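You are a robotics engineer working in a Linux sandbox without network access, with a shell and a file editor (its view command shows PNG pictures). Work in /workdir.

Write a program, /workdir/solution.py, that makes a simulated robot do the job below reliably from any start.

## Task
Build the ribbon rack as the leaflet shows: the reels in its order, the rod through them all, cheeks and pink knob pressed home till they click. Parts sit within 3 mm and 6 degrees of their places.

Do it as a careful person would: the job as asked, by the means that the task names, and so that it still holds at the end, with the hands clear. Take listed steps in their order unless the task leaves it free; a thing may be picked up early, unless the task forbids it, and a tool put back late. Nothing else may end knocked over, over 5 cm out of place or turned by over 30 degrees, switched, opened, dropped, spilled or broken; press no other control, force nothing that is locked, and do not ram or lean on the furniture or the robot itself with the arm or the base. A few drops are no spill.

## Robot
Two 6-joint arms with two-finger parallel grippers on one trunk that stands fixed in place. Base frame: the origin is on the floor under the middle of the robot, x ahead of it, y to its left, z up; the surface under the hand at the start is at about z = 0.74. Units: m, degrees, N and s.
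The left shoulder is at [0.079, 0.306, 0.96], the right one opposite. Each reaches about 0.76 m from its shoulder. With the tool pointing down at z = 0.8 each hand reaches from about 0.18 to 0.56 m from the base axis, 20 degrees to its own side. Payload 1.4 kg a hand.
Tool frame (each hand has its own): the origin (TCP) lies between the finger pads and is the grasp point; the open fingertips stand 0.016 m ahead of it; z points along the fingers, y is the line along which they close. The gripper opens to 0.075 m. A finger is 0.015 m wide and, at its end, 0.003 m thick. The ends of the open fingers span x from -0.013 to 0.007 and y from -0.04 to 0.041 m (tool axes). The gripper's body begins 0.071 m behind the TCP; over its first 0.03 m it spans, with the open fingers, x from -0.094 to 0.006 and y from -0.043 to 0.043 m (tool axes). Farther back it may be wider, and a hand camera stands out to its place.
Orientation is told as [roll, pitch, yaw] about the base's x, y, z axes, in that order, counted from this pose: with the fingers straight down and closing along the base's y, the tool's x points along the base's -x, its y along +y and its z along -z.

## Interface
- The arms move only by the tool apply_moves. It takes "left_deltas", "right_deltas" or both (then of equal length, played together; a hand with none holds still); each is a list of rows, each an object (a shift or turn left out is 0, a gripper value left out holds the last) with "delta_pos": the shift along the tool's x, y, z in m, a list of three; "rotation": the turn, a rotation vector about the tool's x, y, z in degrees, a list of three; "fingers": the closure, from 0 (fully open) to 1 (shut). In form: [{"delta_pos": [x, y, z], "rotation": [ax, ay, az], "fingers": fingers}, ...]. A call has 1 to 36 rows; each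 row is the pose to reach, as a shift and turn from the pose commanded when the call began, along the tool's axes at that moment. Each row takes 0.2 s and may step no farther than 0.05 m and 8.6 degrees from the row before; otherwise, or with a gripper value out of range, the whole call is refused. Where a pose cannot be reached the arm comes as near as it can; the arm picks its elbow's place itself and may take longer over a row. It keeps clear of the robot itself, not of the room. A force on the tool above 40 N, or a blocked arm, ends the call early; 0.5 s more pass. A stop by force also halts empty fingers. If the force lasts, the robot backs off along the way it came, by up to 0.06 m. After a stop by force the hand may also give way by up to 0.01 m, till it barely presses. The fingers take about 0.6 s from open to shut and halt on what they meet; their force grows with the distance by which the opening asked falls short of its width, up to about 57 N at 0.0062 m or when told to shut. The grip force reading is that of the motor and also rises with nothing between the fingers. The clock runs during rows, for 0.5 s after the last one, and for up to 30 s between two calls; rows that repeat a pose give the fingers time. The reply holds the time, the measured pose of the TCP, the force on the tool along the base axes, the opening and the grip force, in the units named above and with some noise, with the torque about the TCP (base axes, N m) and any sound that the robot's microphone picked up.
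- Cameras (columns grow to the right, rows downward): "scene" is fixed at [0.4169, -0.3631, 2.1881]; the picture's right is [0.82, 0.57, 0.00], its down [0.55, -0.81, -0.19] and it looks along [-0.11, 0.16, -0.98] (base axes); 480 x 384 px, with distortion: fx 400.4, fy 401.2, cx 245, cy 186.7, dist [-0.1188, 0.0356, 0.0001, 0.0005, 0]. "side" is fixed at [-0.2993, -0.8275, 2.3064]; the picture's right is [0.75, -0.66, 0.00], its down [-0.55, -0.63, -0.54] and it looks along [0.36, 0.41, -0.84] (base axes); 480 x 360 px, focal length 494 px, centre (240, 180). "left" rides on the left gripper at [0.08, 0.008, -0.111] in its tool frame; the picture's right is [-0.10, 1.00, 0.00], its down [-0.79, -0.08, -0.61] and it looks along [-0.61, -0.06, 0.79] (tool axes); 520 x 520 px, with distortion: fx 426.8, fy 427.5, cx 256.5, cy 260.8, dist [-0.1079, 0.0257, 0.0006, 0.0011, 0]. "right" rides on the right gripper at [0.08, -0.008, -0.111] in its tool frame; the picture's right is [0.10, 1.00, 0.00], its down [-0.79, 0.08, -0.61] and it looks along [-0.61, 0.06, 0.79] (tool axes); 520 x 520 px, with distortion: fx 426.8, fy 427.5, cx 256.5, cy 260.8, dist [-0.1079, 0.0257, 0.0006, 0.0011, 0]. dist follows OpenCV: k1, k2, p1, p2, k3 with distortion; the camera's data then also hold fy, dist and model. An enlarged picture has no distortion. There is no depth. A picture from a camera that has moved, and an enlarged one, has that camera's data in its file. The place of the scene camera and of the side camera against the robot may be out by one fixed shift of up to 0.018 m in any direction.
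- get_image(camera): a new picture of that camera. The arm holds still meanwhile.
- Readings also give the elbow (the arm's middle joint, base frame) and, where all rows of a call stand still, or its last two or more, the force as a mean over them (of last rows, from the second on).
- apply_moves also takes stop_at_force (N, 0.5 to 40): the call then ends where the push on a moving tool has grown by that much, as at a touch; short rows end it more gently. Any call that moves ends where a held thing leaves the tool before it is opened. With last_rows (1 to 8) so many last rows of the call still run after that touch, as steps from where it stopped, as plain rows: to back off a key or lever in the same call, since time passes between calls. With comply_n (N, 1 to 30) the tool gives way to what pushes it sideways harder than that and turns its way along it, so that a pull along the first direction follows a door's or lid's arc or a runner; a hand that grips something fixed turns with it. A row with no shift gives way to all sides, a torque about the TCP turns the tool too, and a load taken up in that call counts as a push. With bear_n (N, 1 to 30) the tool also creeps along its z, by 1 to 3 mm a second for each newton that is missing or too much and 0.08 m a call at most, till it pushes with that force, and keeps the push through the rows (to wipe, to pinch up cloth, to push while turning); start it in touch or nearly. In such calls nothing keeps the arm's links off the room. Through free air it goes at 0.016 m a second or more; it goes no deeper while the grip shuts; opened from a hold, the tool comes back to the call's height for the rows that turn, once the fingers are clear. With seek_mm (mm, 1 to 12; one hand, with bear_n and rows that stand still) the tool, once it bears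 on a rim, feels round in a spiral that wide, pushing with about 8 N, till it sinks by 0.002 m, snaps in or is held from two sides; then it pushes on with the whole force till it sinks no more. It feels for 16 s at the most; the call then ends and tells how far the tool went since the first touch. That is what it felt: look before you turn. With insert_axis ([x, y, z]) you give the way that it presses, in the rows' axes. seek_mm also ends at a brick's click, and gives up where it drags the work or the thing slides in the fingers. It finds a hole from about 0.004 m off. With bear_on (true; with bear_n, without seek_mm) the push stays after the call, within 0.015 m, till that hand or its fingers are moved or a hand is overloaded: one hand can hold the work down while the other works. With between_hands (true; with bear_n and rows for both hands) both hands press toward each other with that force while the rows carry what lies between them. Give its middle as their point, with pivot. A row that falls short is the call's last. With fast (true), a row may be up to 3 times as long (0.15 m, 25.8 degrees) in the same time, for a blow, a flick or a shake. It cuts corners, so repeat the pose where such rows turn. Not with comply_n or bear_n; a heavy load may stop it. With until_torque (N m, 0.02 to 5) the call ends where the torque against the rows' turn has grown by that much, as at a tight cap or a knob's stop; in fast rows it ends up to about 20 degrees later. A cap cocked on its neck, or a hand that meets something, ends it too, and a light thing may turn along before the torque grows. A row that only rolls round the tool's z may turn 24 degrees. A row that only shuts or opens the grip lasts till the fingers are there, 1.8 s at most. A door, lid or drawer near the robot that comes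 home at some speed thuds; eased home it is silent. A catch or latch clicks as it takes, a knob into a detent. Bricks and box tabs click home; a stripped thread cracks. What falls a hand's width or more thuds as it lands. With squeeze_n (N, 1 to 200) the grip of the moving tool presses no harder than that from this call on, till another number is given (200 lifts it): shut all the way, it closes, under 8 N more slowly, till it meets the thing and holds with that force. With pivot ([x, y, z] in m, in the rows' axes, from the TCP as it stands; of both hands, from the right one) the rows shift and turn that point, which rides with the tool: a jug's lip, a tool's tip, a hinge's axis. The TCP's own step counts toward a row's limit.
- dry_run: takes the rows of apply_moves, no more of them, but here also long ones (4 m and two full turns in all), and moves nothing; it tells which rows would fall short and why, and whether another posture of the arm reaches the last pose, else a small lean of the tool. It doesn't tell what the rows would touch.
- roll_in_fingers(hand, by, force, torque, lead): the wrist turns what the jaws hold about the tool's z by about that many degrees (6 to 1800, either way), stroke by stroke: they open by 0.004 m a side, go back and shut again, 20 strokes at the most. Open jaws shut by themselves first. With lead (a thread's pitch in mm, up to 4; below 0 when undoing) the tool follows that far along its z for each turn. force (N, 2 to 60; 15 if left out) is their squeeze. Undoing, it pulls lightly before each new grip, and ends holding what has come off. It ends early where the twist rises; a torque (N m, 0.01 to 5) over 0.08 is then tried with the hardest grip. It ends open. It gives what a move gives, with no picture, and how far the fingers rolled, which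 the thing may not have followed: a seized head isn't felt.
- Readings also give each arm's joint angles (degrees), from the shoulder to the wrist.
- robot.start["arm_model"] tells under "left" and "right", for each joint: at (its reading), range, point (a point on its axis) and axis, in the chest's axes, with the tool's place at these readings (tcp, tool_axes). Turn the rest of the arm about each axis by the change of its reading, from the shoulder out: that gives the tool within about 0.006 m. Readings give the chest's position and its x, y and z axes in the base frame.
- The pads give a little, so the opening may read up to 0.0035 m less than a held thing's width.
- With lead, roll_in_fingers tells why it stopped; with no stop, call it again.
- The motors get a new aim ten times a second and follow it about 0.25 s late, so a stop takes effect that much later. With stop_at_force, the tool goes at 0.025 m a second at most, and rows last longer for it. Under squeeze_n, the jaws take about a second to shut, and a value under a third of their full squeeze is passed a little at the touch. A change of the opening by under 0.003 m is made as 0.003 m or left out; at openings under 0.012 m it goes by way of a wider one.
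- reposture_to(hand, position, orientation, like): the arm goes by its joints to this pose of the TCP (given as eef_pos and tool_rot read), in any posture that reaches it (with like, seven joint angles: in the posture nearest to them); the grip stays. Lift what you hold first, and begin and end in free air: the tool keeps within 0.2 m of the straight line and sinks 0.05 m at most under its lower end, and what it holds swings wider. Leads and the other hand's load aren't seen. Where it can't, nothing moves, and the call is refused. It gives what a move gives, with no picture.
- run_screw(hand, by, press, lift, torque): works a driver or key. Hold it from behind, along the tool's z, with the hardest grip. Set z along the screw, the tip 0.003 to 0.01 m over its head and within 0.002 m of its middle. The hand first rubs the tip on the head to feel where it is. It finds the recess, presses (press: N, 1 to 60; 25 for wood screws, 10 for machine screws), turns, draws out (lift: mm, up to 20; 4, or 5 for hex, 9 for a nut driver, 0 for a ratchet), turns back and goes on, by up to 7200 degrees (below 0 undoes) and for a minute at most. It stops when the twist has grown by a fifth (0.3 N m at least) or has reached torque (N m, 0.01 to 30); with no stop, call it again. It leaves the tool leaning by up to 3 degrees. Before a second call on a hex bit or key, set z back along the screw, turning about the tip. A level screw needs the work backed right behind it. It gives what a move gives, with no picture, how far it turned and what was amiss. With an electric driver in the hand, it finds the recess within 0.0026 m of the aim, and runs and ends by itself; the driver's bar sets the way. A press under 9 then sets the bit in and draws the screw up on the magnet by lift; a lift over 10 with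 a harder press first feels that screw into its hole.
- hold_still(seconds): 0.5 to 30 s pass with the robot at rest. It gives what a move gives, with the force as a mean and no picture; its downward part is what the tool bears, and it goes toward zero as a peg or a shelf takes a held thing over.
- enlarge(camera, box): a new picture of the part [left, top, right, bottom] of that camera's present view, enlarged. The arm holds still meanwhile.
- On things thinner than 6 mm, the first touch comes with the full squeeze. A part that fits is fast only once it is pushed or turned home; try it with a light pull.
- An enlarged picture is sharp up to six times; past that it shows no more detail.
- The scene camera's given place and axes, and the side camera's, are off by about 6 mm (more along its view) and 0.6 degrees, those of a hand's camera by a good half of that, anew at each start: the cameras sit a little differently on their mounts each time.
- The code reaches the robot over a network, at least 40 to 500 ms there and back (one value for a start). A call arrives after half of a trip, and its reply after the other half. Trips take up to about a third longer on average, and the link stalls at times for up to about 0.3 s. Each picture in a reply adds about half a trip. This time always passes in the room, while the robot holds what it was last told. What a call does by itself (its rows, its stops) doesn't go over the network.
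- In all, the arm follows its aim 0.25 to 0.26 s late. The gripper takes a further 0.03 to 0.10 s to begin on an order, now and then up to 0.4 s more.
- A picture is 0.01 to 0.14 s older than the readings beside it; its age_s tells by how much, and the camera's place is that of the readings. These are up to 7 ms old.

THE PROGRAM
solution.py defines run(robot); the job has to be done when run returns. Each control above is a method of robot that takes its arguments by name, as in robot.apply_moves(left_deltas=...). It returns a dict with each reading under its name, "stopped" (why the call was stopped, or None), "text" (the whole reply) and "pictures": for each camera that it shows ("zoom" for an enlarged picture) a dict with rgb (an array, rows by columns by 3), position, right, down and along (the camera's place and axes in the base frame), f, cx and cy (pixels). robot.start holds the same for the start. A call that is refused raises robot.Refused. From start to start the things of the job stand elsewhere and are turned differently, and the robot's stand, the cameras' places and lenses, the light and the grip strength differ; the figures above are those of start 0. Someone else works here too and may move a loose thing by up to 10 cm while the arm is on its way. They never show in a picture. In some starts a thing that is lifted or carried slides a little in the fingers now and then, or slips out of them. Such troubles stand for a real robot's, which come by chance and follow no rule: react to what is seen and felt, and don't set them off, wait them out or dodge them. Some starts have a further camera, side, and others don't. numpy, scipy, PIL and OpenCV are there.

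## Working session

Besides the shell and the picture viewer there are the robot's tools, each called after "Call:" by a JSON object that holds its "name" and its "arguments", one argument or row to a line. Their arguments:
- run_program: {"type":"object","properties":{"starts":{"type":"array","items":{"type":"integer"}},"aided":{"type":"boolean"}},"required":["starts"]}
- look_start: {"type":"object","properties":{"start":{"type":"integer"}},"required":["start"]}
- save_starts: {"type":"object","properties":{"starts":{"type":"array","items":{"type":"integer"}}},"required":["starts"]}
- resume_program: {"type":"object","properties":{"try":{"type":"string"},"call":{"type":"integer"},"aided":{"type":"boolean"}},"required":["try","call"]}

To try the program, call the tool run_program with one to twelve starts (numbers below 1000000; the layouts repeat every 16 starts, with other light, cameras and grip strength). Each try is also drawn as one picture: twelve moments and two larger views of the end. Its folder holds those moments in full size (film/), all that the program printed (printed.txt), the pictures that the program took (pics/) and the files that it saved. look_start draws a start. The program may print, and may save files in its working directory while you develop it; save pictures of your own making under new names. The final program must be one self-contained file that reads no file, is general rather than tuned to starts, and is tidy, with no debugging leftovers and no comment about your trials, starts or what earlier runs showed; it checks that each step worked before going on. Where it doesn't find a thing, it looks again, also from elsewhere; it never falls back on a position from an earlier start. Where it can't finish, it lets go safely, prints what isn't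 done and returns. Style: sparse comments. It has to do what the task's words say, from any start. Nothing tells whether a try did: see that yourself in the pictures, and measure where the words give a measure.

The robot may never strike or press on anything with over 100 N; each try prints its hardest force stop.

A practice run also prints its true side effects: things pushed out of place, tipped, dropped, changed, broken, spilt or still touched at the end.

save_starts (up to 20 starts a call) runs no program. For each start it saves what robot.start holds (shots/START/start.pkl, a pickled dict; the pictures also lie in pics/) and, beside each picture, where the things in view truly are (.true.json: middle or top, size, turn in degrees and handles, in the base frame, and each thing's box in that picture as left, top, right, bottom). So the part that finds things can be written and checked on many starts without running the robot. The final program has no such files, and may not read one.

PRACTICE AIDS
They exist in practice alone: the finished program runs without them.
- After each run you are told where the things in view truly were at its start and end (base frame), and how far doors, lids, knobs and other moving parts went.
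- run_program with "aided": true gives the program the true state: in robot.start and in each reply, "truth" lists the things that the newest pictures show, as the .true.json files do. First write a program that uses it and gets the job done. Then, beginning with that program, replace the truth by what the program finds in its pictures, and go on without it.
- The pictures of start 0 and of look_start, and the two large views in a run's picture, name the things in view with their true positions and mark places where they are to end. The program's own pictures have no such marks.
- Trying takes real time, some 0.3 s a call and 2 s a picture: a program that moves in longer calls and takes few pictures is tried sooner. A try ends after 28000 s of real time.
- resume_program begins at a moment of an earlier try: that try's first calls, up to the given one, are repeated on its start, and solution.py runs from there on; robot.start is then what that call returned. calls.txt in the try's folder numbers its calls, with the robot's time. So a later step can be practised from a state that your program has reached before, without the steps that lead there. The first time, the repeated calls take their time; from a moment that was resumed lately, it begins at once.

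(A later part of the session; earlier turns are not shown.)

```bash
cd /workdir/dev; cat room.py find.py world.py
```

```text
# ---------------------------------------------------------------- room for the hands

GRID = 1.5 * MM


def cells(points):
    return np.rint((points[..., :2] - AREA[:, 0]) / GRID).astype(np.int32)


def wire(solids, spacing):
    """Points along the edges of solids."""
    return np.concatenate([np.linspace(a, b, int(np.linalg.norm(b - a) / (spacing * MM)) + 2)
                           for solid in solids for a, b in solid.ends])


@lru_cache(maxsize=None)
def hand_points(gap):
    fingers = hand_solids(gap, 1)[:6]
    body = [Solid(box((-100, 12), both(max(54, gap / 2 + 31)), (-95, -58)), 'hand'),
            Solid(box((0, 112), both(28), (-148, -100)), 'hand'), Solid(box((-90, 2), both(46), (-215, -95)), 'hand')]
    points = np.vstack([wire(fingers[::3], 3), wire(fingers, 9), wire(body, 14)])
    return np.unique(points.round(4), axis=0).astype(np.float32)


class Relief:
    """The height of all that stands on the table. Beyond the work place it rises, for the leaflet."""

    def __init__(self, table, things, outline):
        x, y = np.meshgrid(*(np.arange(*span, GRID) for span in AREA), indexing='ij')
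        walls = ConvexHull(outline).equations
        outside = [a * x + b * y + c for a, b, c in walls]
        self.within = np.max(outside, 0) < 0.005
        beyond = np.max([out for out, wall in zip(outside, walls) if wall[0] > 0.7], 0)
        self.top = (table + 1.4 * np.maximum(beyond - 0.03, 0)).astype(np.float32)
        for thing in things:
            for solid in thing.solids:
                corners = np.maximum(cells(apply(thing.T, solid.points)), 0)
                part = tuple(slice(low, high + 1) for low, high in zip(corners.min(0), corners.max(0)))
                a, b, c, d = (solid.planes @ inv(thing.T)).T[..., None, None]
                z = -(a * x[part] + b * y[part] + d) / np.where(np.abs(c) < 1e-6, 1e-6, c)
                top, bottom = np.where(c > -1e-6, z, np.inf).min(0), np.where(c > -1e-6, -np.inf, z).max(0)
                self.top[part] = np.maximum(self.top[part], np.where(top > bottom, top, 0))
        self.widened = [self.widen(margin) + margin * MM for margin in (1.5, 3, 6)]

    def widen(self, mm, image=None):
        size = 2 * round(mm * MM / GRID) + 1
        return cv2.dilate(self.top if image is None else image, cv2.getStructuringElement(cv2.MORPH_ELLIPSE, (size, size)))

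    def index(self, points):
        return tuple(np.moveaxis(np.clip(cells(points), 0, np.array(self.top.shape) - 1), -1, 0))

    def crowding(self, poses, points):
        """The cost of how near these points come to anything, for each pose."""
        points = carried(poses, points)
        index = self.index(points)
        touched = [(points[..., 2] < heights[index]).any(1) for heights in self.widened]
        return np.select(touched, [np.inf, 4, 1], 0)


# ---------------------------------------------------------------- ways to hold a part

def grip(yaw=0, lean=0):
    """Fingers down, turned by yaw and leant away from the camera."""
    return spin(Z, yaw) @ spin(Y, -lean) @ pose(rotation=DOWNWARD)


def fan(middle, yaws, width, depths, leans=range(-180, 180, 5)):
    """Grips round one closing axis as (pose, width, cost); depths tell what holding further back costs."""
    return [(at(*middle) @ grip(yaw, lean) @ at(z=-depth), width, cost)
            for yaw in yaws for lean in leans for depth, cost in depths.items()]


class Kind:
    """How a part can be held, which turns leave it as it is, and how it lies on a flat top."""

    def __init__(self, grips, spins=(0,), flips=False, clicks=False, rests=()):
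        self.grips, self.widths, self.costs = (np.array(column) for column in zip(*grips))
        self.spins = np.array([spin(Y, angle) for angle in spins])
        self.holds = self.spins[:, None] @ self.grips
        self.flips = [(pose(), 0)] + [(spin(Z, 180), 2.5)] * flips
        self.rests, self.clicks, self.seating = rests, clicks, 0


ROUND = range(0, 360, 10)
CHEEK = Kind(fan((0, 0, 6), (0, 180), 9.8, {0: 0, 6: 1}) + fan((0, 0, -9), (90, -90), 48, {0: 1.5, 6: 1.5, 13: 2.5, 17.5: 4}),
             flips=True, clicks=True, rests=[at(z=43)] + [rest for a in (90, -90) for rest in (at(z=4.9) @ spin(X, a), at(z=24) @ spin(Y, a))])
REEL = Kind(fan((0, 0, 0), (90,), 51, {6: 0}), ROUND, flips=True, rests=[at(z=26)] + [at(z=15.1) @ spin(X, a) for a in (90, -90)])
ROD = Kind(fan((0, 7, 0), (90,), 24, {5: 0, 8: 1, 10.5: 2}) + fan((0, -100, 0), (90,), 10, {5: 0, 12: 1}), ROUND,
           rests=[at(z=11.7) @ spin(X, 1.9)])
KNOB = Kind(fan((0, -4, 0), (90,), 24, {5: 0, 8: 0.5, 10.5: 1.5})
            + fan((0, 0, 0), (0, 180), 24, {6: 1, 13: 1.5}, range(-20, 50, 5)),
            ROUND, clicks=True, rests=[at(z=12)] + [at(z=12) @ spin(X, a) for a in (90, -90)])
CHEEK.seating = np.where(CHEEK.widths > 20, 12, 0)
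# Rod and knob are set on with the fingers leaning toward the rack: the camera sees the way, and the wrist can push.
ROD.seating = np.where((ROD.grips[:, 1, 0] > 0.7) & (ROD.grips[:, 1, 2] < -0.4) & (ROD.widths > 20), 0, np.inf)
KNOB.seating = np.where((KNOB.grips[:, 1, 0] < -0.7) & (KNOB.grips[:, 1, 2] > 0.4), 0, np.inf)


def rate(hand, tools, ways, relief=None, gaps=(), push=None):
    """The cost of each tool pose, from which the hand must be able to go the given ways, with its fingers at each of the gaps."""
    lean, slope = -np.arcsin(np.clip(tools[..., 2, 0], -1, 1)) / DEG, np.abs(tools[..., 2, 1])
    cost = np.where((tools[..., 2, 2] < -0.5) & (slope < 0.6), ((lean - 15) / 30) ** 2 + (slope / 0.25) ** 2, np.inf)
    able = np.isfinite(cost)
    cost[able] += np.max([hand.strain(pose(way) @ tools[able]) for way in [0 * Z] + ways], 0)
    if push is not None:
        able = np.isfinite(cost)
        cost[able] += (np.maximum(hand.softness(tools[able], push) - 4.4, 0) / 0.6) ** 2
    for widths in gaps if relief else ():
        for gap in np.unique(widths):
            able = np.isfinite(cost) & (widths == gap)
            cost[able] += relief.crowding(tools[able], hand_points(float(gap)))
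    return cost


def opened(width):
    return np.minimum(width + 20, OPENING)
# ---------------------------------------------------------------- finding things anywhere on the table

CELL = 3 * MM
AREA = np.array([[0.05, 0.95], [-0.85, 0.85]])


def hues(tones):
    return np.ascontiguousarray(dimmed(tones, 0.6), np.float32)


def ground(height):
    x, y = np.meshgrid(np.arange(*AREA[0], CELL), np.arange(*AREA[1], CELL), indexing='ij')
    return np.stack([x, y, np.full_like(x, height)], -1)


def plan_view(view, height):
    """The picture as seen from straight above, rows along x and columns along y."""
    seen = apply(inv(view.camera.T), ground(height))
    pixels = view.project(seen)
    return np.log(view.colours(pixels) + 8), view.inside(pixels) & (seen[..., 2] > 0.03)


def portrait(things, half):
    """The first of some things and the rest on it, drawn from above on the table."""
    steps = np.arange(-half, half + 1) * CELL
    x, y = np.meshgrid(steps, steps, indexing='ij')
    rays = np.stack([x.ravel(), y.ravel(), np.full(x.size, -5.0)], -1)
    bodies = [(t.solids, pose(-5 * Z) @ t.on(things[0])) for t in things]
    depth, _, material = cast(bodies, rays / np.linalg.norm(rays, axis=1, keepdims=True))
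    material[np.isinf(depth)] = MATERIALS.index('table')
    return TONES[material].reshape(x.shape + (3,)).astype(np.float32), np.isfinite(depth).reshape(x.shape)


def likely_place(view, thing, yaws):
    """The place where a thing that lies flat on the table fits a picture best, and how well. Near its last place is likelier."""
    top, known = plan_view(view, thing.world.table.T[2, 3] + 0.018)
    half = int(max(np.linalg.norm(s.points[:, :2], axis=1).max() for s in thing.solids) / CELL) + 5
    drawn, mask = portrait([thing] + thing.children(), half)
    drawn, mask = cv2.GaussianBlur(drawn, (0, 0), 1.2), cv2.dilate(mask.astype(np.uint8), np.ones((11, 11), np.uint8))
    top = cv2.copyMakeBorder(np.where(known[..., None], top, np.median(top[known], 0)), *[half] * 4, cv2.BORDER_REPLICATE)
    top, drawn, scores = hues(top), hues(drawn), []
    for yaw in yaws:
        M = cv2.getRotationMatrix2D((half, half), yaw, 1)
        turned, inside = (cv2.warpAffine(a, M, mask.shape) for a in (drawn, mask))
        inside = inside.astype(np.float32)
        turned = (turned - turned[inside > 0].mean(0)) * inside[..., None]
        sums = cv2.filter2D(np.dstack([top, (top ** 2).sum(2)]), -1, inside)[half:-half, half:-half]
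        energy = sums[..., 3] - (sums[..., :3] ** 2).sum(2) / inside.sum()
        own = (turned ** 2).sum()
        scores.append(cv2.matchTemplate(top, turned, cv2.TM_CCORR) / np.sqrt(own * np.maximum(energy, 0.3 * own)))
    far = np.minimum(np.linalg.norm(ground(0) - thing.T[:3, 3] * [1, 1, 0], axis=-1), 0.6)
    k, i, j = np.unravel_index(np.argmax(scores - 0.5 * far), np.shape(scores))
    return flat(AREA[0, 0] + i * CELL, AREA[1, 0] + j * CELL, yaws[k] * DEG), scores[k][i, j]


def skin(solids, random):
    """Points spread over the outside of a body, with their normals and materials."""
    corners = np.concatenate([solid.points for solid in solids])
    found = []
    for eye in Rotation.random(60, random_state=random).apply(X):
        rays = random.uniform(corners.min(0), corners.max(0), (12, 3)) - eye
        rays /= np.linalg.norm(rays, axis=1, keepdims=True)
        depth, normals, material = cast([(solids, pose(-eye))], rays)
        hit = np.isfinite(depth)
        found.append((eye + rays[hit] * depth[hit, None], normals[hit], material[hit]))
    return [np.concatenate(column)[:: max(1, sum(len(f[0]) for f in found) // 250)] for column in zip(*found)]


def carried(poses, points):
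    """Points taken along by each of many poses."""
    poses = poses.astype(np.float32)
    return points.astype(np.float32) @ poses[:, :3, :3].transpose(0, 2, 1) + poses[:, None, :3, 3]


class Clues:
    """For each pixel and material: how much more it looks like that than like what is known to be there."""

    def __init__(self, view, part, relief):
        self.view, self.part, self.T = view, part, view.camera.T
        pixels = np.stack(np.meshgrid(np.arange(0, view.width, 2), np.arange(0, view.height, 2)), -1)
        rays = view.rays(pixels)
        depth, _, material = cast(part.world.bodies(view.camera, part), rays.reshape(-1, 3))
        self.depth, material = np.minimum(depth, 5).reshape(rays.shape[:2]), material.reshape(rays.shape[:2])
        self.ground = apply(self.T, rays * self.depth[..., None])
        seen, palette = hues(np.log(view.smooth[::2, ::2] + 8)), hues(TONES)
        within = relief.within[relief.index(self.ground)]
        palette += np.median((seen - palette[material])[within], 0) if within.any() else 0
        present = (material[..., None] == np.arange(len(palette))).astype(np.uint8)
        for k in np.flatnonzero(present[within].sum(0) > 300):
            palette[k] = np.median(seen[within & (material == k)], 0)
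        apart = np.linalg.norm(seen[:, :, None] - palette, axis=-1)
        usual = np.where(cv2.dilate(present, np.ones((3, 3), np.uint8)), apart, 0.4).min(-1)
        if not view.camera.parent:
            first = view.camera.overview
            change = seen - hues(np.log(first.colours(first.project(rays)) + 8))
            change = cv2.erode(np.linalg.norm(change - np.median(change, (0, 1)), axis=-1), np.ones((3, 3), np.uint8))
            usual = np.where(within, usual, np.minimum(usual, change))
        self.worth = np.tanh((usual[..., None] - apart) / 0.12)

    def spots(self, count):
        """Places on the known surfaces, the more of them where the picture looks like the part."""
        odds = cv2.GaussianBlur(self.worth[..., MATERIALS.index(self.part.solids[0].material)], (0, 0), 1.5).ravel()
        odds = np.maximum(odds, 0).astype(float) ** 3 + 1e-9
        return self.ground.reshape(-1, 3)[self.part.world.random.choice(len(odds), count, p=odds / odds.sum())]

    def score(self, poses):
        points, normals, materials = self.part.skin
        poses = inv(self.T) @ poses
        seen = carried(poses, points)
        reach, pixels = np.linalg.norm(seen, axis=-1), self.view.project(seen)
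        facing = np.maximum(-((normals @ poses[:, :3, :3].transpose(0, 2, 1)) * seen).sum(-1) / reach, 0)
        inside = self.view.inside(pixels, 1)
        u, v = np.moveaxis(np.rint(pixels * inside[..., None] / 2).astype(int), -1, 0)
        return 4 * np.mean(facing * inside * (reach < self.depth[v, u] + 5 * MM) * self.worth[v, u, materials], 1)


def resting_pose(part, clues, relief, spots):
    """The pose near some spots in which a part, lying on what is there, best explains the clues; and how well."""
    random, middle = part.world.random, part.middle
    outside, size = np.vstack([part.skin[0], part.points[::3]]), np.linalg.norm(part.skin[0] - middle, axis=1).max()

    def stirred(poses, turns, shifts):
        poses[:, :3, :3] = Rotation.from_rotvec(turns).as_matrix() @ poses[:, :3, :3]
        poses[:, :3, 3] += shifts
        return poses

    poses = np.array(part.kind.rests + [pose()])[random.integers(len(part.kind.rests) + 1, size=len(spots))]
    turns = random.uniform(-np.pi, np.pi, (len(spots), 1)) * Z + random.normal(size=spots.shape) * (random.random((len(spots), 1)) < 0.3)
    poses = stirred(poses, turns, spots - poses[:, :3, 3])
    for width in (9, 6, 4, 3, 2, 1.5, 1, 0):
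        points = carried(poses, outside - middle)
        poses[:, 2, 3] += (relief.top[relief.index(points)] - points[..., 2]).max(1)
        scores = np.mean([clue.score(poses @ pose(-middle)) for clue in clues], 0)
        order = np.argsort(3 * poses[:, 2, 3] - scores)[:int(12 * width) + 1]
        if not width:
            return poses[order[0]] @ pose(-middle), scores[order[0]]
        turns, shifts = random.normal(size=(2, 1200, 3)) * width * MM
        turns[::2, :2] = 0
        turns[::6] = Z * np.pi * size
        poses = np.concatenate([poses[order], stirred(poses[random.choice(order, 1200)], turns / size, shifts)])
# ---------------------------------------------------------------- what is where

FOUND = 0.45


def doubt(mm, degrees):
    return np.r_[np.broadcast_to(mm, 3) * MM, np.broadcast_to(degrees, 3) * DEG]


def upright(mm, degrees):
    return doubt((mm, mm, 0), (0, 0, degrees))


def round_part(mm, degrees):
    return doubt(mm, (degrees, 0, degrees))


class Thing:
    """A pose on a parent. Its six errors are part of the world's one Kalman filter."""

    def __init__(self, world, name, solids=(), parent=None, local=None, errors=np.zeros(6)):
        self.world, self.name, self.solids, self.parent = world, name, solids, parent
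        self.local = pose() if local is None else local
        self.slot = slice(6 * len(world.things), 6 * len(world.things) + 6)
        self.support, self.slack = None, errors
        world.things.append(self)
        world.P = np.pad(world.P, (0, 6))
        self.loosen(errors)

    @property
    def T(self):
        return self.parent.T @ self.local if self.parent else self.local

    def on(self, other):
        return inv(other.T) @ self.T

    def children(self):
        return [t for t in self.world.things if t.parent is self and t.solids]

    def motion(self):
        M = self.parent.motion() if self.parent else np.zeros((6, len(self.world.P)))
        M[:, self.slot] += adjoint(self.T)
        return M

    def motion_on(self, other):
        return adjoint(inv(self.T)) @ (self.motion() - other.motion())

    def shift(self, step):
        self.local = self.local @ nudge(step)

    def pivot(self):
        """The frame on the parent in which errors are told."""
        return self.local

    def loosen(self, errors):
        root = adjoint(inv(self.local) @ self.pivot()) * errors
        self.world.P[self.slot, self.slot] += root @ root.T

    def put(self, parent, local, errors):
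        self.parent, self.local, self.slack = parent, local, errors
        self.world.P[self.slot], self.world.P[:, self.slot] = 0, 0
        self.loosen(errors)


class World:
    def __init__(self):
        self.things, self.P = [], np.zeros((0, 0))
        self.random = np.random.default_rng(0)
        self.table = Thing(self, 'table', [Solid(box(both(1500), both(1500), (-30, 0)), 'table', tracked=False)],
                           local=pose(Z * TABLE_Z), errors=doubt((0, 0, 4), 0))

    def shift(self, step):
        for thing in self.things:
            thing.shift(step[thing.slot])

    def state(self):
        return self.P.copy(), [dict(vars(thing)) for thing in self.things]

    def restore(self, state):
        self.P = state[0].copy()
        for thing, values in zip(self.things, state[1]):
            vars(thing).update(values)

    def bodies(self, camera, without):
        return [(t.solids, t.on(camera)) for t in self.things if t is not without and t.solids]

    def update(self, H, g):
        damp = np.linalg.inv(np.eye(len(H)) + self.P @ H)
        self.shift(damp @ self.P @ g)
        self.P = damp @ self.P
        self.P = (self.P + self.P.T) / 2

    def edges(self, view, thing, spacing=5):
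        return Edges(view, thing.solids, thing.on(view.camera), self.bodies(view.camera, thing), view.camera.T[2, :3], spacing)

    def search(self, view, edges):
        """Tries many states that the filter still allows and returns the step to the one that fits best."""
        values, vectors = np.linalg.eigh(self.P)
        root = vectors * np.sqrt(np.maximum(values, 0))
        points, normals, moves, marks = [], [], [], []
        for thing, e in edges.items():
            T = thing.on(view.camera)
            G = adjoint(T) @ thing.motion_on(view.camera) @ root
            points.append(apply(T, e.points))
            normals.append(e.place(T)[1])
            moves.append(G[:3] + np.cross(G[3:].T, points[-1][:, None]).transpose(0, 2, 1))
            marks.append(np.c_[e.change, e.vague, e.weight, e.share])
        some = self.random.permutation(sum(map(len, points)))[:260]
        points, normals, moves, marks = (np.concatenate(a)[some] for a in (points, normals, moves, marks))
        across = np.einsum('ni,nik->nk', offset_slopes(view, points, normals), moves)
        _, spread, ways = np.linalg.svd(across / np.sqrt(len(points)), full_matrices=False)
        count = min(8, (spread > 0.8).sum())
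        if spread[0] < 1.5:
            return np.zeros(len(root))
        spread, ways = spread[:count], ways[:count]
        moves = (moves @ ways.T).astype(np.float32)
        best, width = np.zeros((1, count)), 1.5 * spread[0]
        while width > 1:
            scatter = np.minimum(1.5, width / spread)
            tries = self.random.normal(size=(int(np.clip(400 * np.sqrt(width), 500, 2500)), count)) * scatter
            tries = np.vstack([best, tries + best[self.random.integers(len(best), size=len(tries))]])
            pixels = view.project(points[:, None].astype(np.float32) + (moves @ tries.T.astype(np.float32)).transpose(0, 2, 1))
            side = np.clip(width / 3, 1.5, 7) * normals[:, None]
            score = likeness(view.colours(pixels - side), view.colours(pixels + side), marks[:, :3], marks[:, 3] > 0, marks[:, 5])
            score = np.where(view.inside(pixels), score, 0.2)
            score = np.average(score, 0, marks[:, 4] * (1 - 0.6 * marks[:, 3])) - 0.002 * (tries ** 2).sum(1)
            best, width = tries[np.argsort(-score)[:12]], width / 2.5
        return root @ ways.T @ best[0]

    def measure(self, view, edges, reach):
        H, g = np.zeros_like(self.P), np.zeros(len(self.P))
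        floor = np.diag(doubt(0.12, 0.1) ** 2)
        for thing, e in edges.items():
            T = thing.on(view.camera)
            _, normal, offset, worth = e.match(T, reach)
            J = e.slopes(T, normal)
            w = worth * e.weight / (1 + (offset / (0.3 * reach)) ** 2) / (0.4 * reach) ** 2
            A = J.T @ (J * w[:, None])
            soft, G = np.linalg.inv(np.eye(6) + A @ floor), thing.motion_on(view.camera)
            H += G.T @ soft @ A @ G
            g += G.T @ soft @ J.T @ (w * offset)
        return H, g

    def track(self, view, group):
        """Fits a group of things to a picture. Each gets the share of its edges found, or None if it is out of view."""
        def visible(spacing):
            found = {t: self.edges(view, t, spacing) for t in group}
            return {t: e for t, e in found.items() if len(e.points) * spacing > 30}

        for thing in group:
            thing.support = None
        edges = visible(7)
        if not edges:
            return
        total = self.search(view, edges)
        self.shift(total)
        for reaches in ((7, 5, 4), (3, 2, 2)):
            edges = visible(4)
            for reach in reaches:
                H, g = self.measure(view, edges, reach)
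                step = np.linalg.solve(np.eye(len(H)) + self.P @ H, self.P @ (g + H @ total)) - total
                self.shift(step)
                total = total + step
        for thing, e in edges.items():
            _, _, offset, worth = e.match(thing.on(view.camera), 2)
            clear = e.weight * np.where(e.vague, 0.1, 1) * view.inside(e.place(thing.on(view.camera))[0], 4)
            if clear.sum() > 8:
                thing.support = np.average((np.abs(offset) < 1.5) & (worth > 0.25), weights=clear)
        H, g = self.measure(view, {t: e for t, e in edges.items() if (t.support or 0) > FOUND}, 2)
        self.shift(-total)
        self.update(H, g + H @ total)
```

```bash
cd /workdir/dev; cat arm.py kin.py; cat off.py; cat dbg.py
```

```text
# ---------------------------------------------------------------- moving soft arms

FRICTION = np.radians([0.62, 0.6, 0.95, 1.25, 1.3, 0.75])
FRICTION_PER_METRE = np.radians([0, 2.7, 0, 0, 0, 0])
BACKLASH = np.radians([0.2, 0.11, 0.04, 0.07, 0.12, 0.02])
SAG = np.radians([0, -0.27, -0.08, 0, 0, 0])
STIFFNESS = np.array([80.0, 80, 80, 10, 10, 10])
OPENING = 75


class Setback(Exception):
    """A step that did not work out."""


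class Hand(Thing):
    """The true joint angles are q + offset. A moving joint trails its aim by sag + way * friction."""

    def __init__(self, world, side, start):
        self.chain = Chain(start['arm_model'][side], pose(start['chest position']))
        self.sign = 1 if side == 'left' else -1
        self.q = np.radians(start[side + '_joint angles'])[JOINTS]
        self.aim, self.offset, self.way = self.q, np.zeros(6), np.zeros(6)
        self.sag, self.rubbing = SAG, FRICTION
        self.held, self.shut = None, False
        super().__init__(world, side, errors=np.radians([1.3, 1.3, 1.3, 1.8, 1.8, 2.5]))
        self.read(start)
        self.aim = self.reading
        self.mount = inv(self.chain.forward(self.reading)) @ View(start['pictures'][side]).T
        self.camera = Thing(world, side, parent=self, local=self.mount, errors=doubt((2.3, 2.3, 4), 0.22))
        self.camera.overview = View(start['pictures'][side], self.camera)

    @property
    def T(self):
        return self.chain.forward(self.q + self.offset)

    def motion(self):
        _, axes, points = self.chain.frames(self.q + self.offset)
        M = np.zeros((6, len(self.world.P)))
        M[:, self.slot] = np.vstack([np.cross(points, axes).T, axes.T])
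        return M

    def shift(self, step):
        self.offset = self.offset + step

    def note(self, reading):
        self.reading = self.chain.solve(reading)
        q = self.reading - BACKLASH * np.tanh((self.aim - self.reading) / (0.3 * DEG))
        self.loosen(0.3 * DEG * np.sqrt(min(1, np.abs(q - self.q).max() / (15 * DEG))) * np.ones(6))
        self.q = q

    def read(self, reply):
        rotation = Rotation.from_euler('xyz', reply[self.name + '_tool_rot'], degrees=True).as_matrix() @ DOWNWARD
        self.note(pose(reply[self.name + '_eef_pos'], rotation))
        self.gap = reply[self.name + '_finger_gap'] / MM
        self.solids = hand_solids(round(self.gap * 2) / 2, self.sign)

    def emptied(self):
        return bool(self.held) and self.gap < 6

    def room(self, q):
        """Degrees left to the nearest limit; the elbow is kept well bent."""
        room = np.minimum(q - self.chain.limits[:, 0], self.chain.limits[:, 1] - q) / DEG
        return np.minimum(room.min(-1), (q[..., 2] / DEG - 32) / 2)

    def strain(self, goals):
        """The cost of how near each pose takes the joints to their limits, and the camera and the fingers to the trunk."""
        room = self.room(self.chain.postures(goals) - self.offset)
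        points = np.stack([goals @ self.mount[:, 3], goals[..., 3]], -2)[..., :3]
        ahead, aside, above = np.moveaxis(np.abs(points) - np.abs(self.chain.pillar), -1, 0)
        off_trunk = (np.hypot(ahead, np.maximum(aside, 0)) / MM - np.where(above > -0.03, 110, (135, 180))).min(-1)
        cost = (np.maximum(18 - room, 0) / 8) ** 2 + 5 * np.maximum(6 - room, 0) + (np.maximum(30 - off_trunk, 0) / 12) ** 2
        return np.where((room > 3) & (off_trunk > 0), cost, np.inf)

    def softness(self, goals, way):
        """By how many mm the aim must lead the tool for each newton of a push along a way."""
        J = self.chain.jacobian(self.chain.postures(goals))
        return np.linalg.norm(J @ (way @ J / STIFFNESS)[..., None], axis=(-2, -1)) / MM

    def nearest(self, goals):
        low, high = self.chain.limits.T + [[2.5 * DEG], [-2.5 * DEG]]
        return np.clip(self.chain.postures(goals) - self.offset, low, high)

    def line(self, start, goal, step):
        """Joint readings that lead from the readings start to the goal in a straight line."""
        here = self.chain.forward(start + self.offset)
        gap = gap_of(here, goal)
        count = int(max(np.linalg.norm(gap[:3]) / (step * MM), np.linalg.norm(gap[3:]) / (min(6, 0.6 * step) * DEG))) + 1
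        path = self.nearest(np.array([here @ nudge(gap * k / count) for k in range(1, count + 1)]))
        return list(path + start + self.offset - self.chain.postures(here))

    def friction(self, q):
        return self.rubbing + FRICTION_PER_METRE * self.chain.reach(q)

    def aims(self, path):
        """Aims that lead each joint along a path by as much as its friction holds it back."""
        way = np.clip((self.aim - self.q - self.sag) / self.friction(self.q), -1, 1)
        stuck, aims = self.q, []
        for q, following in zip(path, list(path[1:]) + [path[-1]]):
            moving = np.abs(following - stuck) > 0.12 * DEG
            way, stuck = np.where(moving, np.sign(following - stuck), way), np.where(moving, q, stuck)
            aims.append(q + self.sag + way * self.friction(q))
        self.way = way
        return aims

    def learn(self, pace):
        """Corrects sag and friction by where the joints have come to rest, unless something held them up."""
        error = self.aim - self.q - self.sag - self.way * self.friction(self.q)
        say('     lag', self.name, error / DEG * 10, pace / DEG * self.way)  #dbg
        if np.abs(error).max() < 1.2 * DEG:
            error = 0.12 * error * ((0.08 * DEG < pace) & (pace < 1.5 * DEG))
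            self.sag, self.rubbing = self.sag + error, self.rubbing + error * self.way

    def give(self, force):
        """How far the aim must lie beyond the joints for the tool to push with this force."""
        return force @ self.chain.jacobian(self.q + self.offset) / STIFFNESS

    def rise(self):
        """By how many mm the free tool rises for each newton of a push along x, y and z."""
        return self.give(np.eye(3)) @ self.chain.jacobian(self.q + self.offset)[2] / MM

    def within_limits(self, aims):
        return np.clip(aims, *(self.chain.limits + [0.5 * DEG, -0.5 * DEG]).T)

    def rows(self, aims):
        origin = self.chain.forward(self.aim)
        gaps = [gap_of(origin, self.chain.forward(aim)) for aim in aims]
        return [{'delta_pos': gap[:3].tolist(), 'rotation': np.degrees(gap[3:]).tolist()} for gap in gaps]

    def stride(self, a, b):
        gap = gap_of(self.chain.forward(a), self.chain.forward(b))
        return max(np.linalg.norm(gap[:3]) / 0.045, np.linalg.norm(gap[3:]) / (7.8 * DEG))


class Rig:
    def __init__(self, robot):
        self.robot, self.world = robot, World()
        self.left, self.right = self.hands = [Hand(self.world, side, robot.start) for side in ('left', 'right')]
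        self.fixed, self.clicks = [], [0]
        for name in ('scene', 'side'):
            if name in robot.start['pictures']:
                camera = Thing(self.world, name, local=View(robot.start['pictures'][name]).T, errors=doubt(11, 0.5))
                camera.overview = View(robot.start['pictures'][name], camera)
                self.fixed.append(camera)

    def ask(self, control, **arguments):
        """Calls the robot and keeps count of the clicks. A pop undoes one."""
        try:
            reply = getattr(self.robot, control)(**arguments)
        except self.robot.Refused as refusal:
            raise Setback(refusal) from None
        for sound in re.findall('snap|click|pop', str(reply.get('heard'))):
            self.clicks.append(self.clicks[-1] + (-1 if sound == 'pop' else 1))
        return reply

    def picture(self, camera, region=None):
        if region is None:
            view = View(self.ask('get_image', camera=camera.name)['pictures'][camera.name], camera)
        else:
            view = View(self.ask('enlarge', camera=camera.name, box=[int(b) for b in region])['pictures']['zoom'], camera)
        if camera.parent:
            camera.parent.note(view.T @ inv(camera.parent.mount))
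        return view

    def play(self, plans, rest=3, gap=None):
        """Plays lists of joint aims, one for each hand; gap is the opening to ask of their fingers."""
        count = max(len(aims) for aims in plans.values())
        plans = {hand: [hand.aim] + list(aims) + [aims[-1]] * (count - len(aims) + rest) for hand, aims in plans.items()}
        rows = {hand: [] for hand in plans}
        for k in range(count + rest):
            parts = int(max(hand.stride(*aims[k:k + 2]) for hand, aims in plans.items())) + 1
            for hand, aims in plans.items():
                rows[hand] += list(np.linspace(aims[k], aims[k + 1], parts + 1)[1:])
        fingers = {} if gap is None else {'fingers': float(np.clip(1 - gap / OPENING, 0, 1))}
        for first in range(0, max(map(len, rows.values())), 36):
            self.send({hand: hand.within_limits(aims[first:first + 36]) for hand, aims in rows.items()}, fingers)

    def send(self, plans, fingers):
        reply = self.ask('apply_moves', **{hand.name + '_deltas': [dict(row, **fingers) for row in hand.rows(aims)]
                                           for hand, aims in plans.items()})
        for hand in self.hands:
            hand.read(reply)
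        for hand, aims in plans.items():
            hand.aim = aims[-1]
        if reply['stopped'] or 'out of reach' in reply['text']:
            short = max(np.abs(hand.aim - hand.q).max() for hand in plans) > 2.5 * DEG
            for hand in plans:
                self.reset(hand, reply)
            if reply['stopped'] or short:
                raise Setback(reply['stopped'] or 'a pose was out of reach')
        for hand in self.hands:
            if hand.emptied():
                raise Setback(f'the {hand.held.name} has left the fingers')

    def reset(self, hand, reply):
        """After a stop the robot's aim is unknown; this sets it to where the hand is."""
        hand.aim = hand.reading
        with suppress(Setback):
            hand.read(self.ask('reposture_to', hand=hand.name, position=list(reply[hand.name + '_eef_pos']),
                               orientation=list(reply[hand.name + '_tool_rot']), like=list(reply[hand.name + '_joint angles'])))

    def follow(self, paths, rest=3, gap=None):
        """Takes hands along joint paths through free air."""
        tails = {hand: ([hand.q] + path)[-4:] for hand, path in paths.items()}
        self.play({hand: hand.aims(path) for hand, path in paths.items()}, rest, gap)
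        for hand, tail in tails.items():
            if rest >= 3:
                hand.learn(np.abs(tail[-1] - tail[0]) / (len(tail) - 1))

    def move(self, hand, goal, step, **options):
        self.follow({hand: hand.line(hand.q, goal, step)}, **options)

    def feed(self, hand, stages, step, **options):
        """Leads a hand through stages of (pose, force to push with), in touch with the work."""
        path, forces = [hand.q], [np.zeros(3)]
        for goal, force in stages:
            leg = hand.line(path[-1], goal, step)
            path += leg
            forces += list(np.linspace(forces[-1], force, len(leg) + 1)[1:])
        self.play({hand: hand.aims(path[1:]) + hand.give(np.array(forces[1:]))}, **options)

    def relax(self, *hands):
        self.play({hand: np.linspace(hand.aim, hand.q + hand.sag, 4)[1:] for hand in hands}, rest=0)

    def set_gap(self, hand, gap):
        self.play({hand: [hand.aim]}, rest=2, gap=gap)


# ---------------------------------------------------------------- the arm's geometry

JOINTS = [0, 1, 3, 4, 5, 6]
DOWNWARD = np.diag([-1.0, 1.0, -1.0])


class Chain:
    def __init__(self, model, chest):
        self.rest = np.radians(model['at'])[JOINTS]
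        self.limits = np.radians(model['range'])[JOINTS]
        self.points = apply(chest, np.array(model['point'])[JOINTS])
        self.axes = np.array([chest[:3, :3] @ unit(model['axis'][j]) for j in JOINTS])
        turns = np.cross(np.eye(3), self.axes[:, None])
        self.twists = np.pad(np.dstack([turns, np.cross(self.points, self.axes)]), ((0, 0), (0, 1), (0, 0)))
        self.tool = chest @ pose(model['tcp'], square_up(np.array(model['tool_axes']).T))
        tool, axes, points = self.frames(np.radians([0, 0, 0, 0, 90, 0]))
        wrist = np.r_[points[5, :2], points[4, 2]]
        self.wrist = apply(inv(tool), wrist)
        self.senses = np.sign([axes[0, 2], axes[4, 0], axes[5, 2]])
        self.pillar = points[0]
        self.links = np.diff(np.vstack([points[:4], wrist]), axis=0) @ (Z + 1j * X)

    def frames(self, q):
        """The tool's pose, and each joint's axis with a point on it; for one posture or many."""
        angles = (q - self.rest)[..., None, None]
        moves = np.eye(4) + np.sin(angles) * self.twists + (1 - np.cos(angles)) * (self.twists @ self.twists)
        moves = np.stack(list(accumulate(np.moveaxis(moves, -3, 0), np.matmul)), -3)
        axes, points = ((moves[..., :3, :3] @ v[..., None])[..., 0] for v in (self.axes, self.points))
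        return moves[..., 5, :, :] @ self.tool, axes, points + moves[..., :3, 3]

    def forward(self, q):
        return self.frames(q)[0]

    def reach(self, q):
        return (self.links @ np.exp(1j * np.cumsum(np.r_[0, q[1:4]]))).imag

    def jacobian(self, q):
        T, axes, points = self.frames(q)
        return np.cross(axes, T[..., None, :3, 3] - points).swapaxes(-1, -2)

    def solve(self, goal):
        q = self.postures(goal)
        return 2 * q - self.postures(self.forward(q))

    def postures(self, goals):
        """Joint angles for many poses at once, elbow up. Out of reach, the arm is nearly stretched and falls short."""
        wrist = goals[..., :3, :3] @ self.wrist + goals[..., :3, 3] - self.pillar
        heading = np.arctan2(wrist[..., 1], wrist[..., 0])
        c, s = np.cos(heading)[..., None], np.sin(heading)[..., None]
        ahead, aside = c * goals[..., 0, :3] + s * goals[..., 1, :3], c * goals[..., 1, :3] - s * goals[..., 0, :3]
        pitch = np.arctan2(ahead[..., 2], goals[..., 2, 2]) % (2 * np.pi)
        shoulder, upper, fore, last = self.links
        span = wrist[..., 2] + 1j * np.hypot(wrist[..., 0], wrist[..., 1]) - shoulder - last * np.exp(1j * pitch)
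        bend = np.arccos(np.clip((abs(span) ** 2 - abs(upper) ** 2 - abs(fore) ** 2) / abs(2 * upper * fore), -1, 1))
        elbow = np.maximum(bend - np.angle(fore / upper), 24 * DEG)
        lift = np.angle(span / (upper + fore * np.exp(1j * elbow)))
        return np.stack([self.senses[0] * heading, lift, elbow, pitch - lift - elbow,
                         np.pi / 2 - self.senses[1] * np.arcsin(np.clip(aside[..., 2], -1, 1)),
                         self.senses[2] * np.arctan2(aside[..., 0], aside[..., 1])], -1)
# offline planner check on the true layouts
import os,sys,pickle,json,time
os.environ['OUT']='/dev/null'
exec(open('/workdir/solution.py').read())
_out=sys.stdout
def layout(s):
    t=json.load(open(f'/workdir/shots/{s}/pics/000_scene.true.json'))['things']+json.load(open(f'/workdir/shots/{s}/pics/000_side.true.json'))['things']
    T={x['name']:x for x in t}
    def F(n): return flat(*T[n]['centre'][:2],(T[n]['yaw']+90)*DEG)
    rod=T['rack rod'];fr=flat(*rod['centre'][:2],rod['yaw']*DEG)@pose((.091,-.0035,0))
    return F('ribbon rack base'),F('ribbon rack frame parts board') if 'ribbon rack frame parts board' in T else fr,F('ribbon rack reel parts board')
class Fake:
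    Refused=Exception
    def __init__(s,n): s.start=pickle.load(open(f'/workdir/shots/{n}/start.pkl','rb'))
def make(s):
    j=Job(Tap(Fake(s)))
    for t,T in zip(j.stands,layout(s)):
        t.local=T;j.outline=np.vstack([j.outline,apply(t.T,t.solids[0].points)[:,:2]])
    return j
_logs={}
def state(run,n):
    """Job in its state at picture n of a run, and that picture."""
    if run not in _logs: _logs[run]=[pickle.load(open(f'/workdir/runs/{run}/{f}.pkl','rb')) for f in ('log','states')]
    L,S=_logs[run];f=Fake.__new__(Fake);f.start=L[0][2];j=Job(Tap(f));unsnap(j.world,S[n]);j.outline=S[n]['outline']
    cam=[t for t in j.world.things if t.name==S[n]['camera'] and not isinstance(t,Hand)][0]
    return j,View(list(L[n][2]['pictures'].values())[0],cam)
def pictures(run): return sorted(pickle.load(open(f'/workdir/runs/{run}/states.pkl','rb')))
if __name__=='__main__':
  for s in map(int,sys.argv[1:]):
    j=make(s);print('== start',s,flush=True);t0=time.time()
    def draw(goal): j.base.local=inv(j.table.T)@goal
    j.draw_base=draw;j.place_base(j.cheeks,j.parts[2:]);t1=time.time()
    for p in j.parts:
        if p is j.reels[0]: j.place_base(j.parts[2:])
        try: hand,hold,w,direct=j.route(p)
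        except Setback as e: print(e)
        p.parent,p.local,p.fitted=j.base,p.seat,True
    print(round(t1-t0,1),round(time.time()-t1,1),flush=True)
import pickle, time, traceback
np.set_printoptions(precision=1,suppress=True,linewidth=200)
import os
_out=open(os.environ.get('OUT','out.txt'),'w')
def say(*a): print(f'[{len(TAP.log)-1}]',*[round(float(x),1) if isinstance(x,float) else x for x in a],file=_out,flush=True)
class Tap:
    def __init__(s,robot): s.r=robot;s.start=robot.start;s.log=[('start',{},robot.start)];s.Refused=robot.Refused;globals()['TAP']=s
    def __getattr__(s,name):
        def f(**k):
            r=getattr(s.r,name)(**k);s.log.append((name,k,r))
            ex=[l for l in r['text'].split('\n') if not l.startswith(('left_','right_','chest','time_s','taken')) and 'allow' not in l and 'times' not in l]
            if ex: say('  !',ex)
            return r
        return f
    def save(s): pickle.dump(s.log,open('log.pkl','wb'));pickle.dump(STATES,open('states.pkl','wb'))
def mmdeg(d): return d*np.r_[[1000]*3,[1/DEG]*3]
def sig(a,b): G=a.motion_on(b);return mmdeg(np.sqrt(np.abs(np.diag(G@a.world.P@G.T))))
def _overlay(view,sets,s=1.5,gamma=0.7):
    im=cv2.resize((255*(view.rgb/255.)**gamma).astype(np.uint8),None,fx=s,fy=s,interpolation=cv2.INTER_CUBIC)
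    for e,T in sets:
        if not len(e.points): continue
        px,n,off,w=e.match(T,2)
        for p,o,ww,vg in zip(px,off,w,e.vague):
            cv2.circle(im,tuple(int(v) for v in ((p+.5)*s-.5)*16),12,(0,255,0) if ww>.25 and abs(o)<1.5 else ((255,200,0) if vg else (255,0,0)),-1,cv2.LINE_AA,4)
    return im
STATES={}
KEEP=('local','offset','q','gap','aim','sag','way','fitted','mount','rubbing','lost','reading','slack','shut','well_held','clicked','presses')
def snap(w): return dict(P=w.P.copy(),things=[dict({k:np.copy(getattr(t,k)) for k in KEEP if hasattr(t,k)},parent=w.things.index(t.parent) if t.parent else None,held=w.things.index(t.held) if getattr(t,'held',None) else None) for t in w.things])
def unsnap(w,s):
    w.P=s['P'].copy()
    for t,d in zip(w.things,s['things']):
        for k in KEEP:
            if k in d: setattr(t,k,d[k].copy() if d[k].ndim else d[k].item())
        t.parent=None if d['parent'] is None else w.things[d['parent']]
        if isinstance(t,Hand): t.held=None if d['held'] is None else w.things[d['held']];t.solids=hand_solids(round(t.gap*2)/2,t.sign)
_picture=Rig.picture
def _dpicture(self,camera,*a,**k):
    v=_picture(self,camera,*a,**k);STATES[len(TAP.log)-1]=dict(snap(self.world),camera=camera.name,outline=getattr(self,'outline',None));return v
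Rig.picture=_dpicture
_track=World.track
def _dtrack(self,view,group,*a,**k):
    before=[t.on(view.camera) for t in group];t0=time.process_time()
    r=_track(self,view,group,*a,**k);n=len(TAP.log)-1
    say(f'      ~{view.camera.name}:',' '.join(f'{t.name}={t.support:.2f}' for t in group if t.support is not None),'moved',mmdeg(gap_of(before[0],group[0].on(view.camera))),f'{time.process_time()-t0:.1f}s')
    view.sets=getattr(view,'sets',[])+[(self.edges(view,t),t.on(view.camera)) for t in group]
    if not os.environ.get('NOOV'): cv2.imwrite(f'ov_{n:03d}.jpg',_overlay(view,view.sets)[...,::-1])
    return r
World.track=_dtrack

def tool_words(T): return f'yaw {np.degrees(np.arctan2(-T[0,1],T[1,1])):.0f} lean {-np.degrees(np.arcsin(T[2,0])):.0f} slope {np.degrees(np.arcsin(T[2,1])):.0f}'
def TRIAL(): return False
_run=run
def run(robot):
    robot=Tap(robot)
    try: _run(robot)
    except Exception: say(traceback.format_exc(-4))
    finally: robot.save()
def show_clues(clues,place):
    if os.environ.get('NOOV'): return
    c=clues[-1];im=c.view.rgb.copy();w=cv2.resize(c.worth[...,MATERIALS.index(c.part.solids[0].material)],im.shape[1::-1])
    w=np.dstack([(127+127*w).astype(np.uint8)]*3)
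    for p in c.view.project(apply(inv(c.T)@place,c.part.points)): 
        for i in (im,w): cv2.circle(i,(int(p[0]),int(p[1])),0,(255,0,255),-1)
    cv2.imwrite(f'clue_{len(TAP.log)-1:03d}.jpg',np.hstack([im,w])[...,::-1])
```

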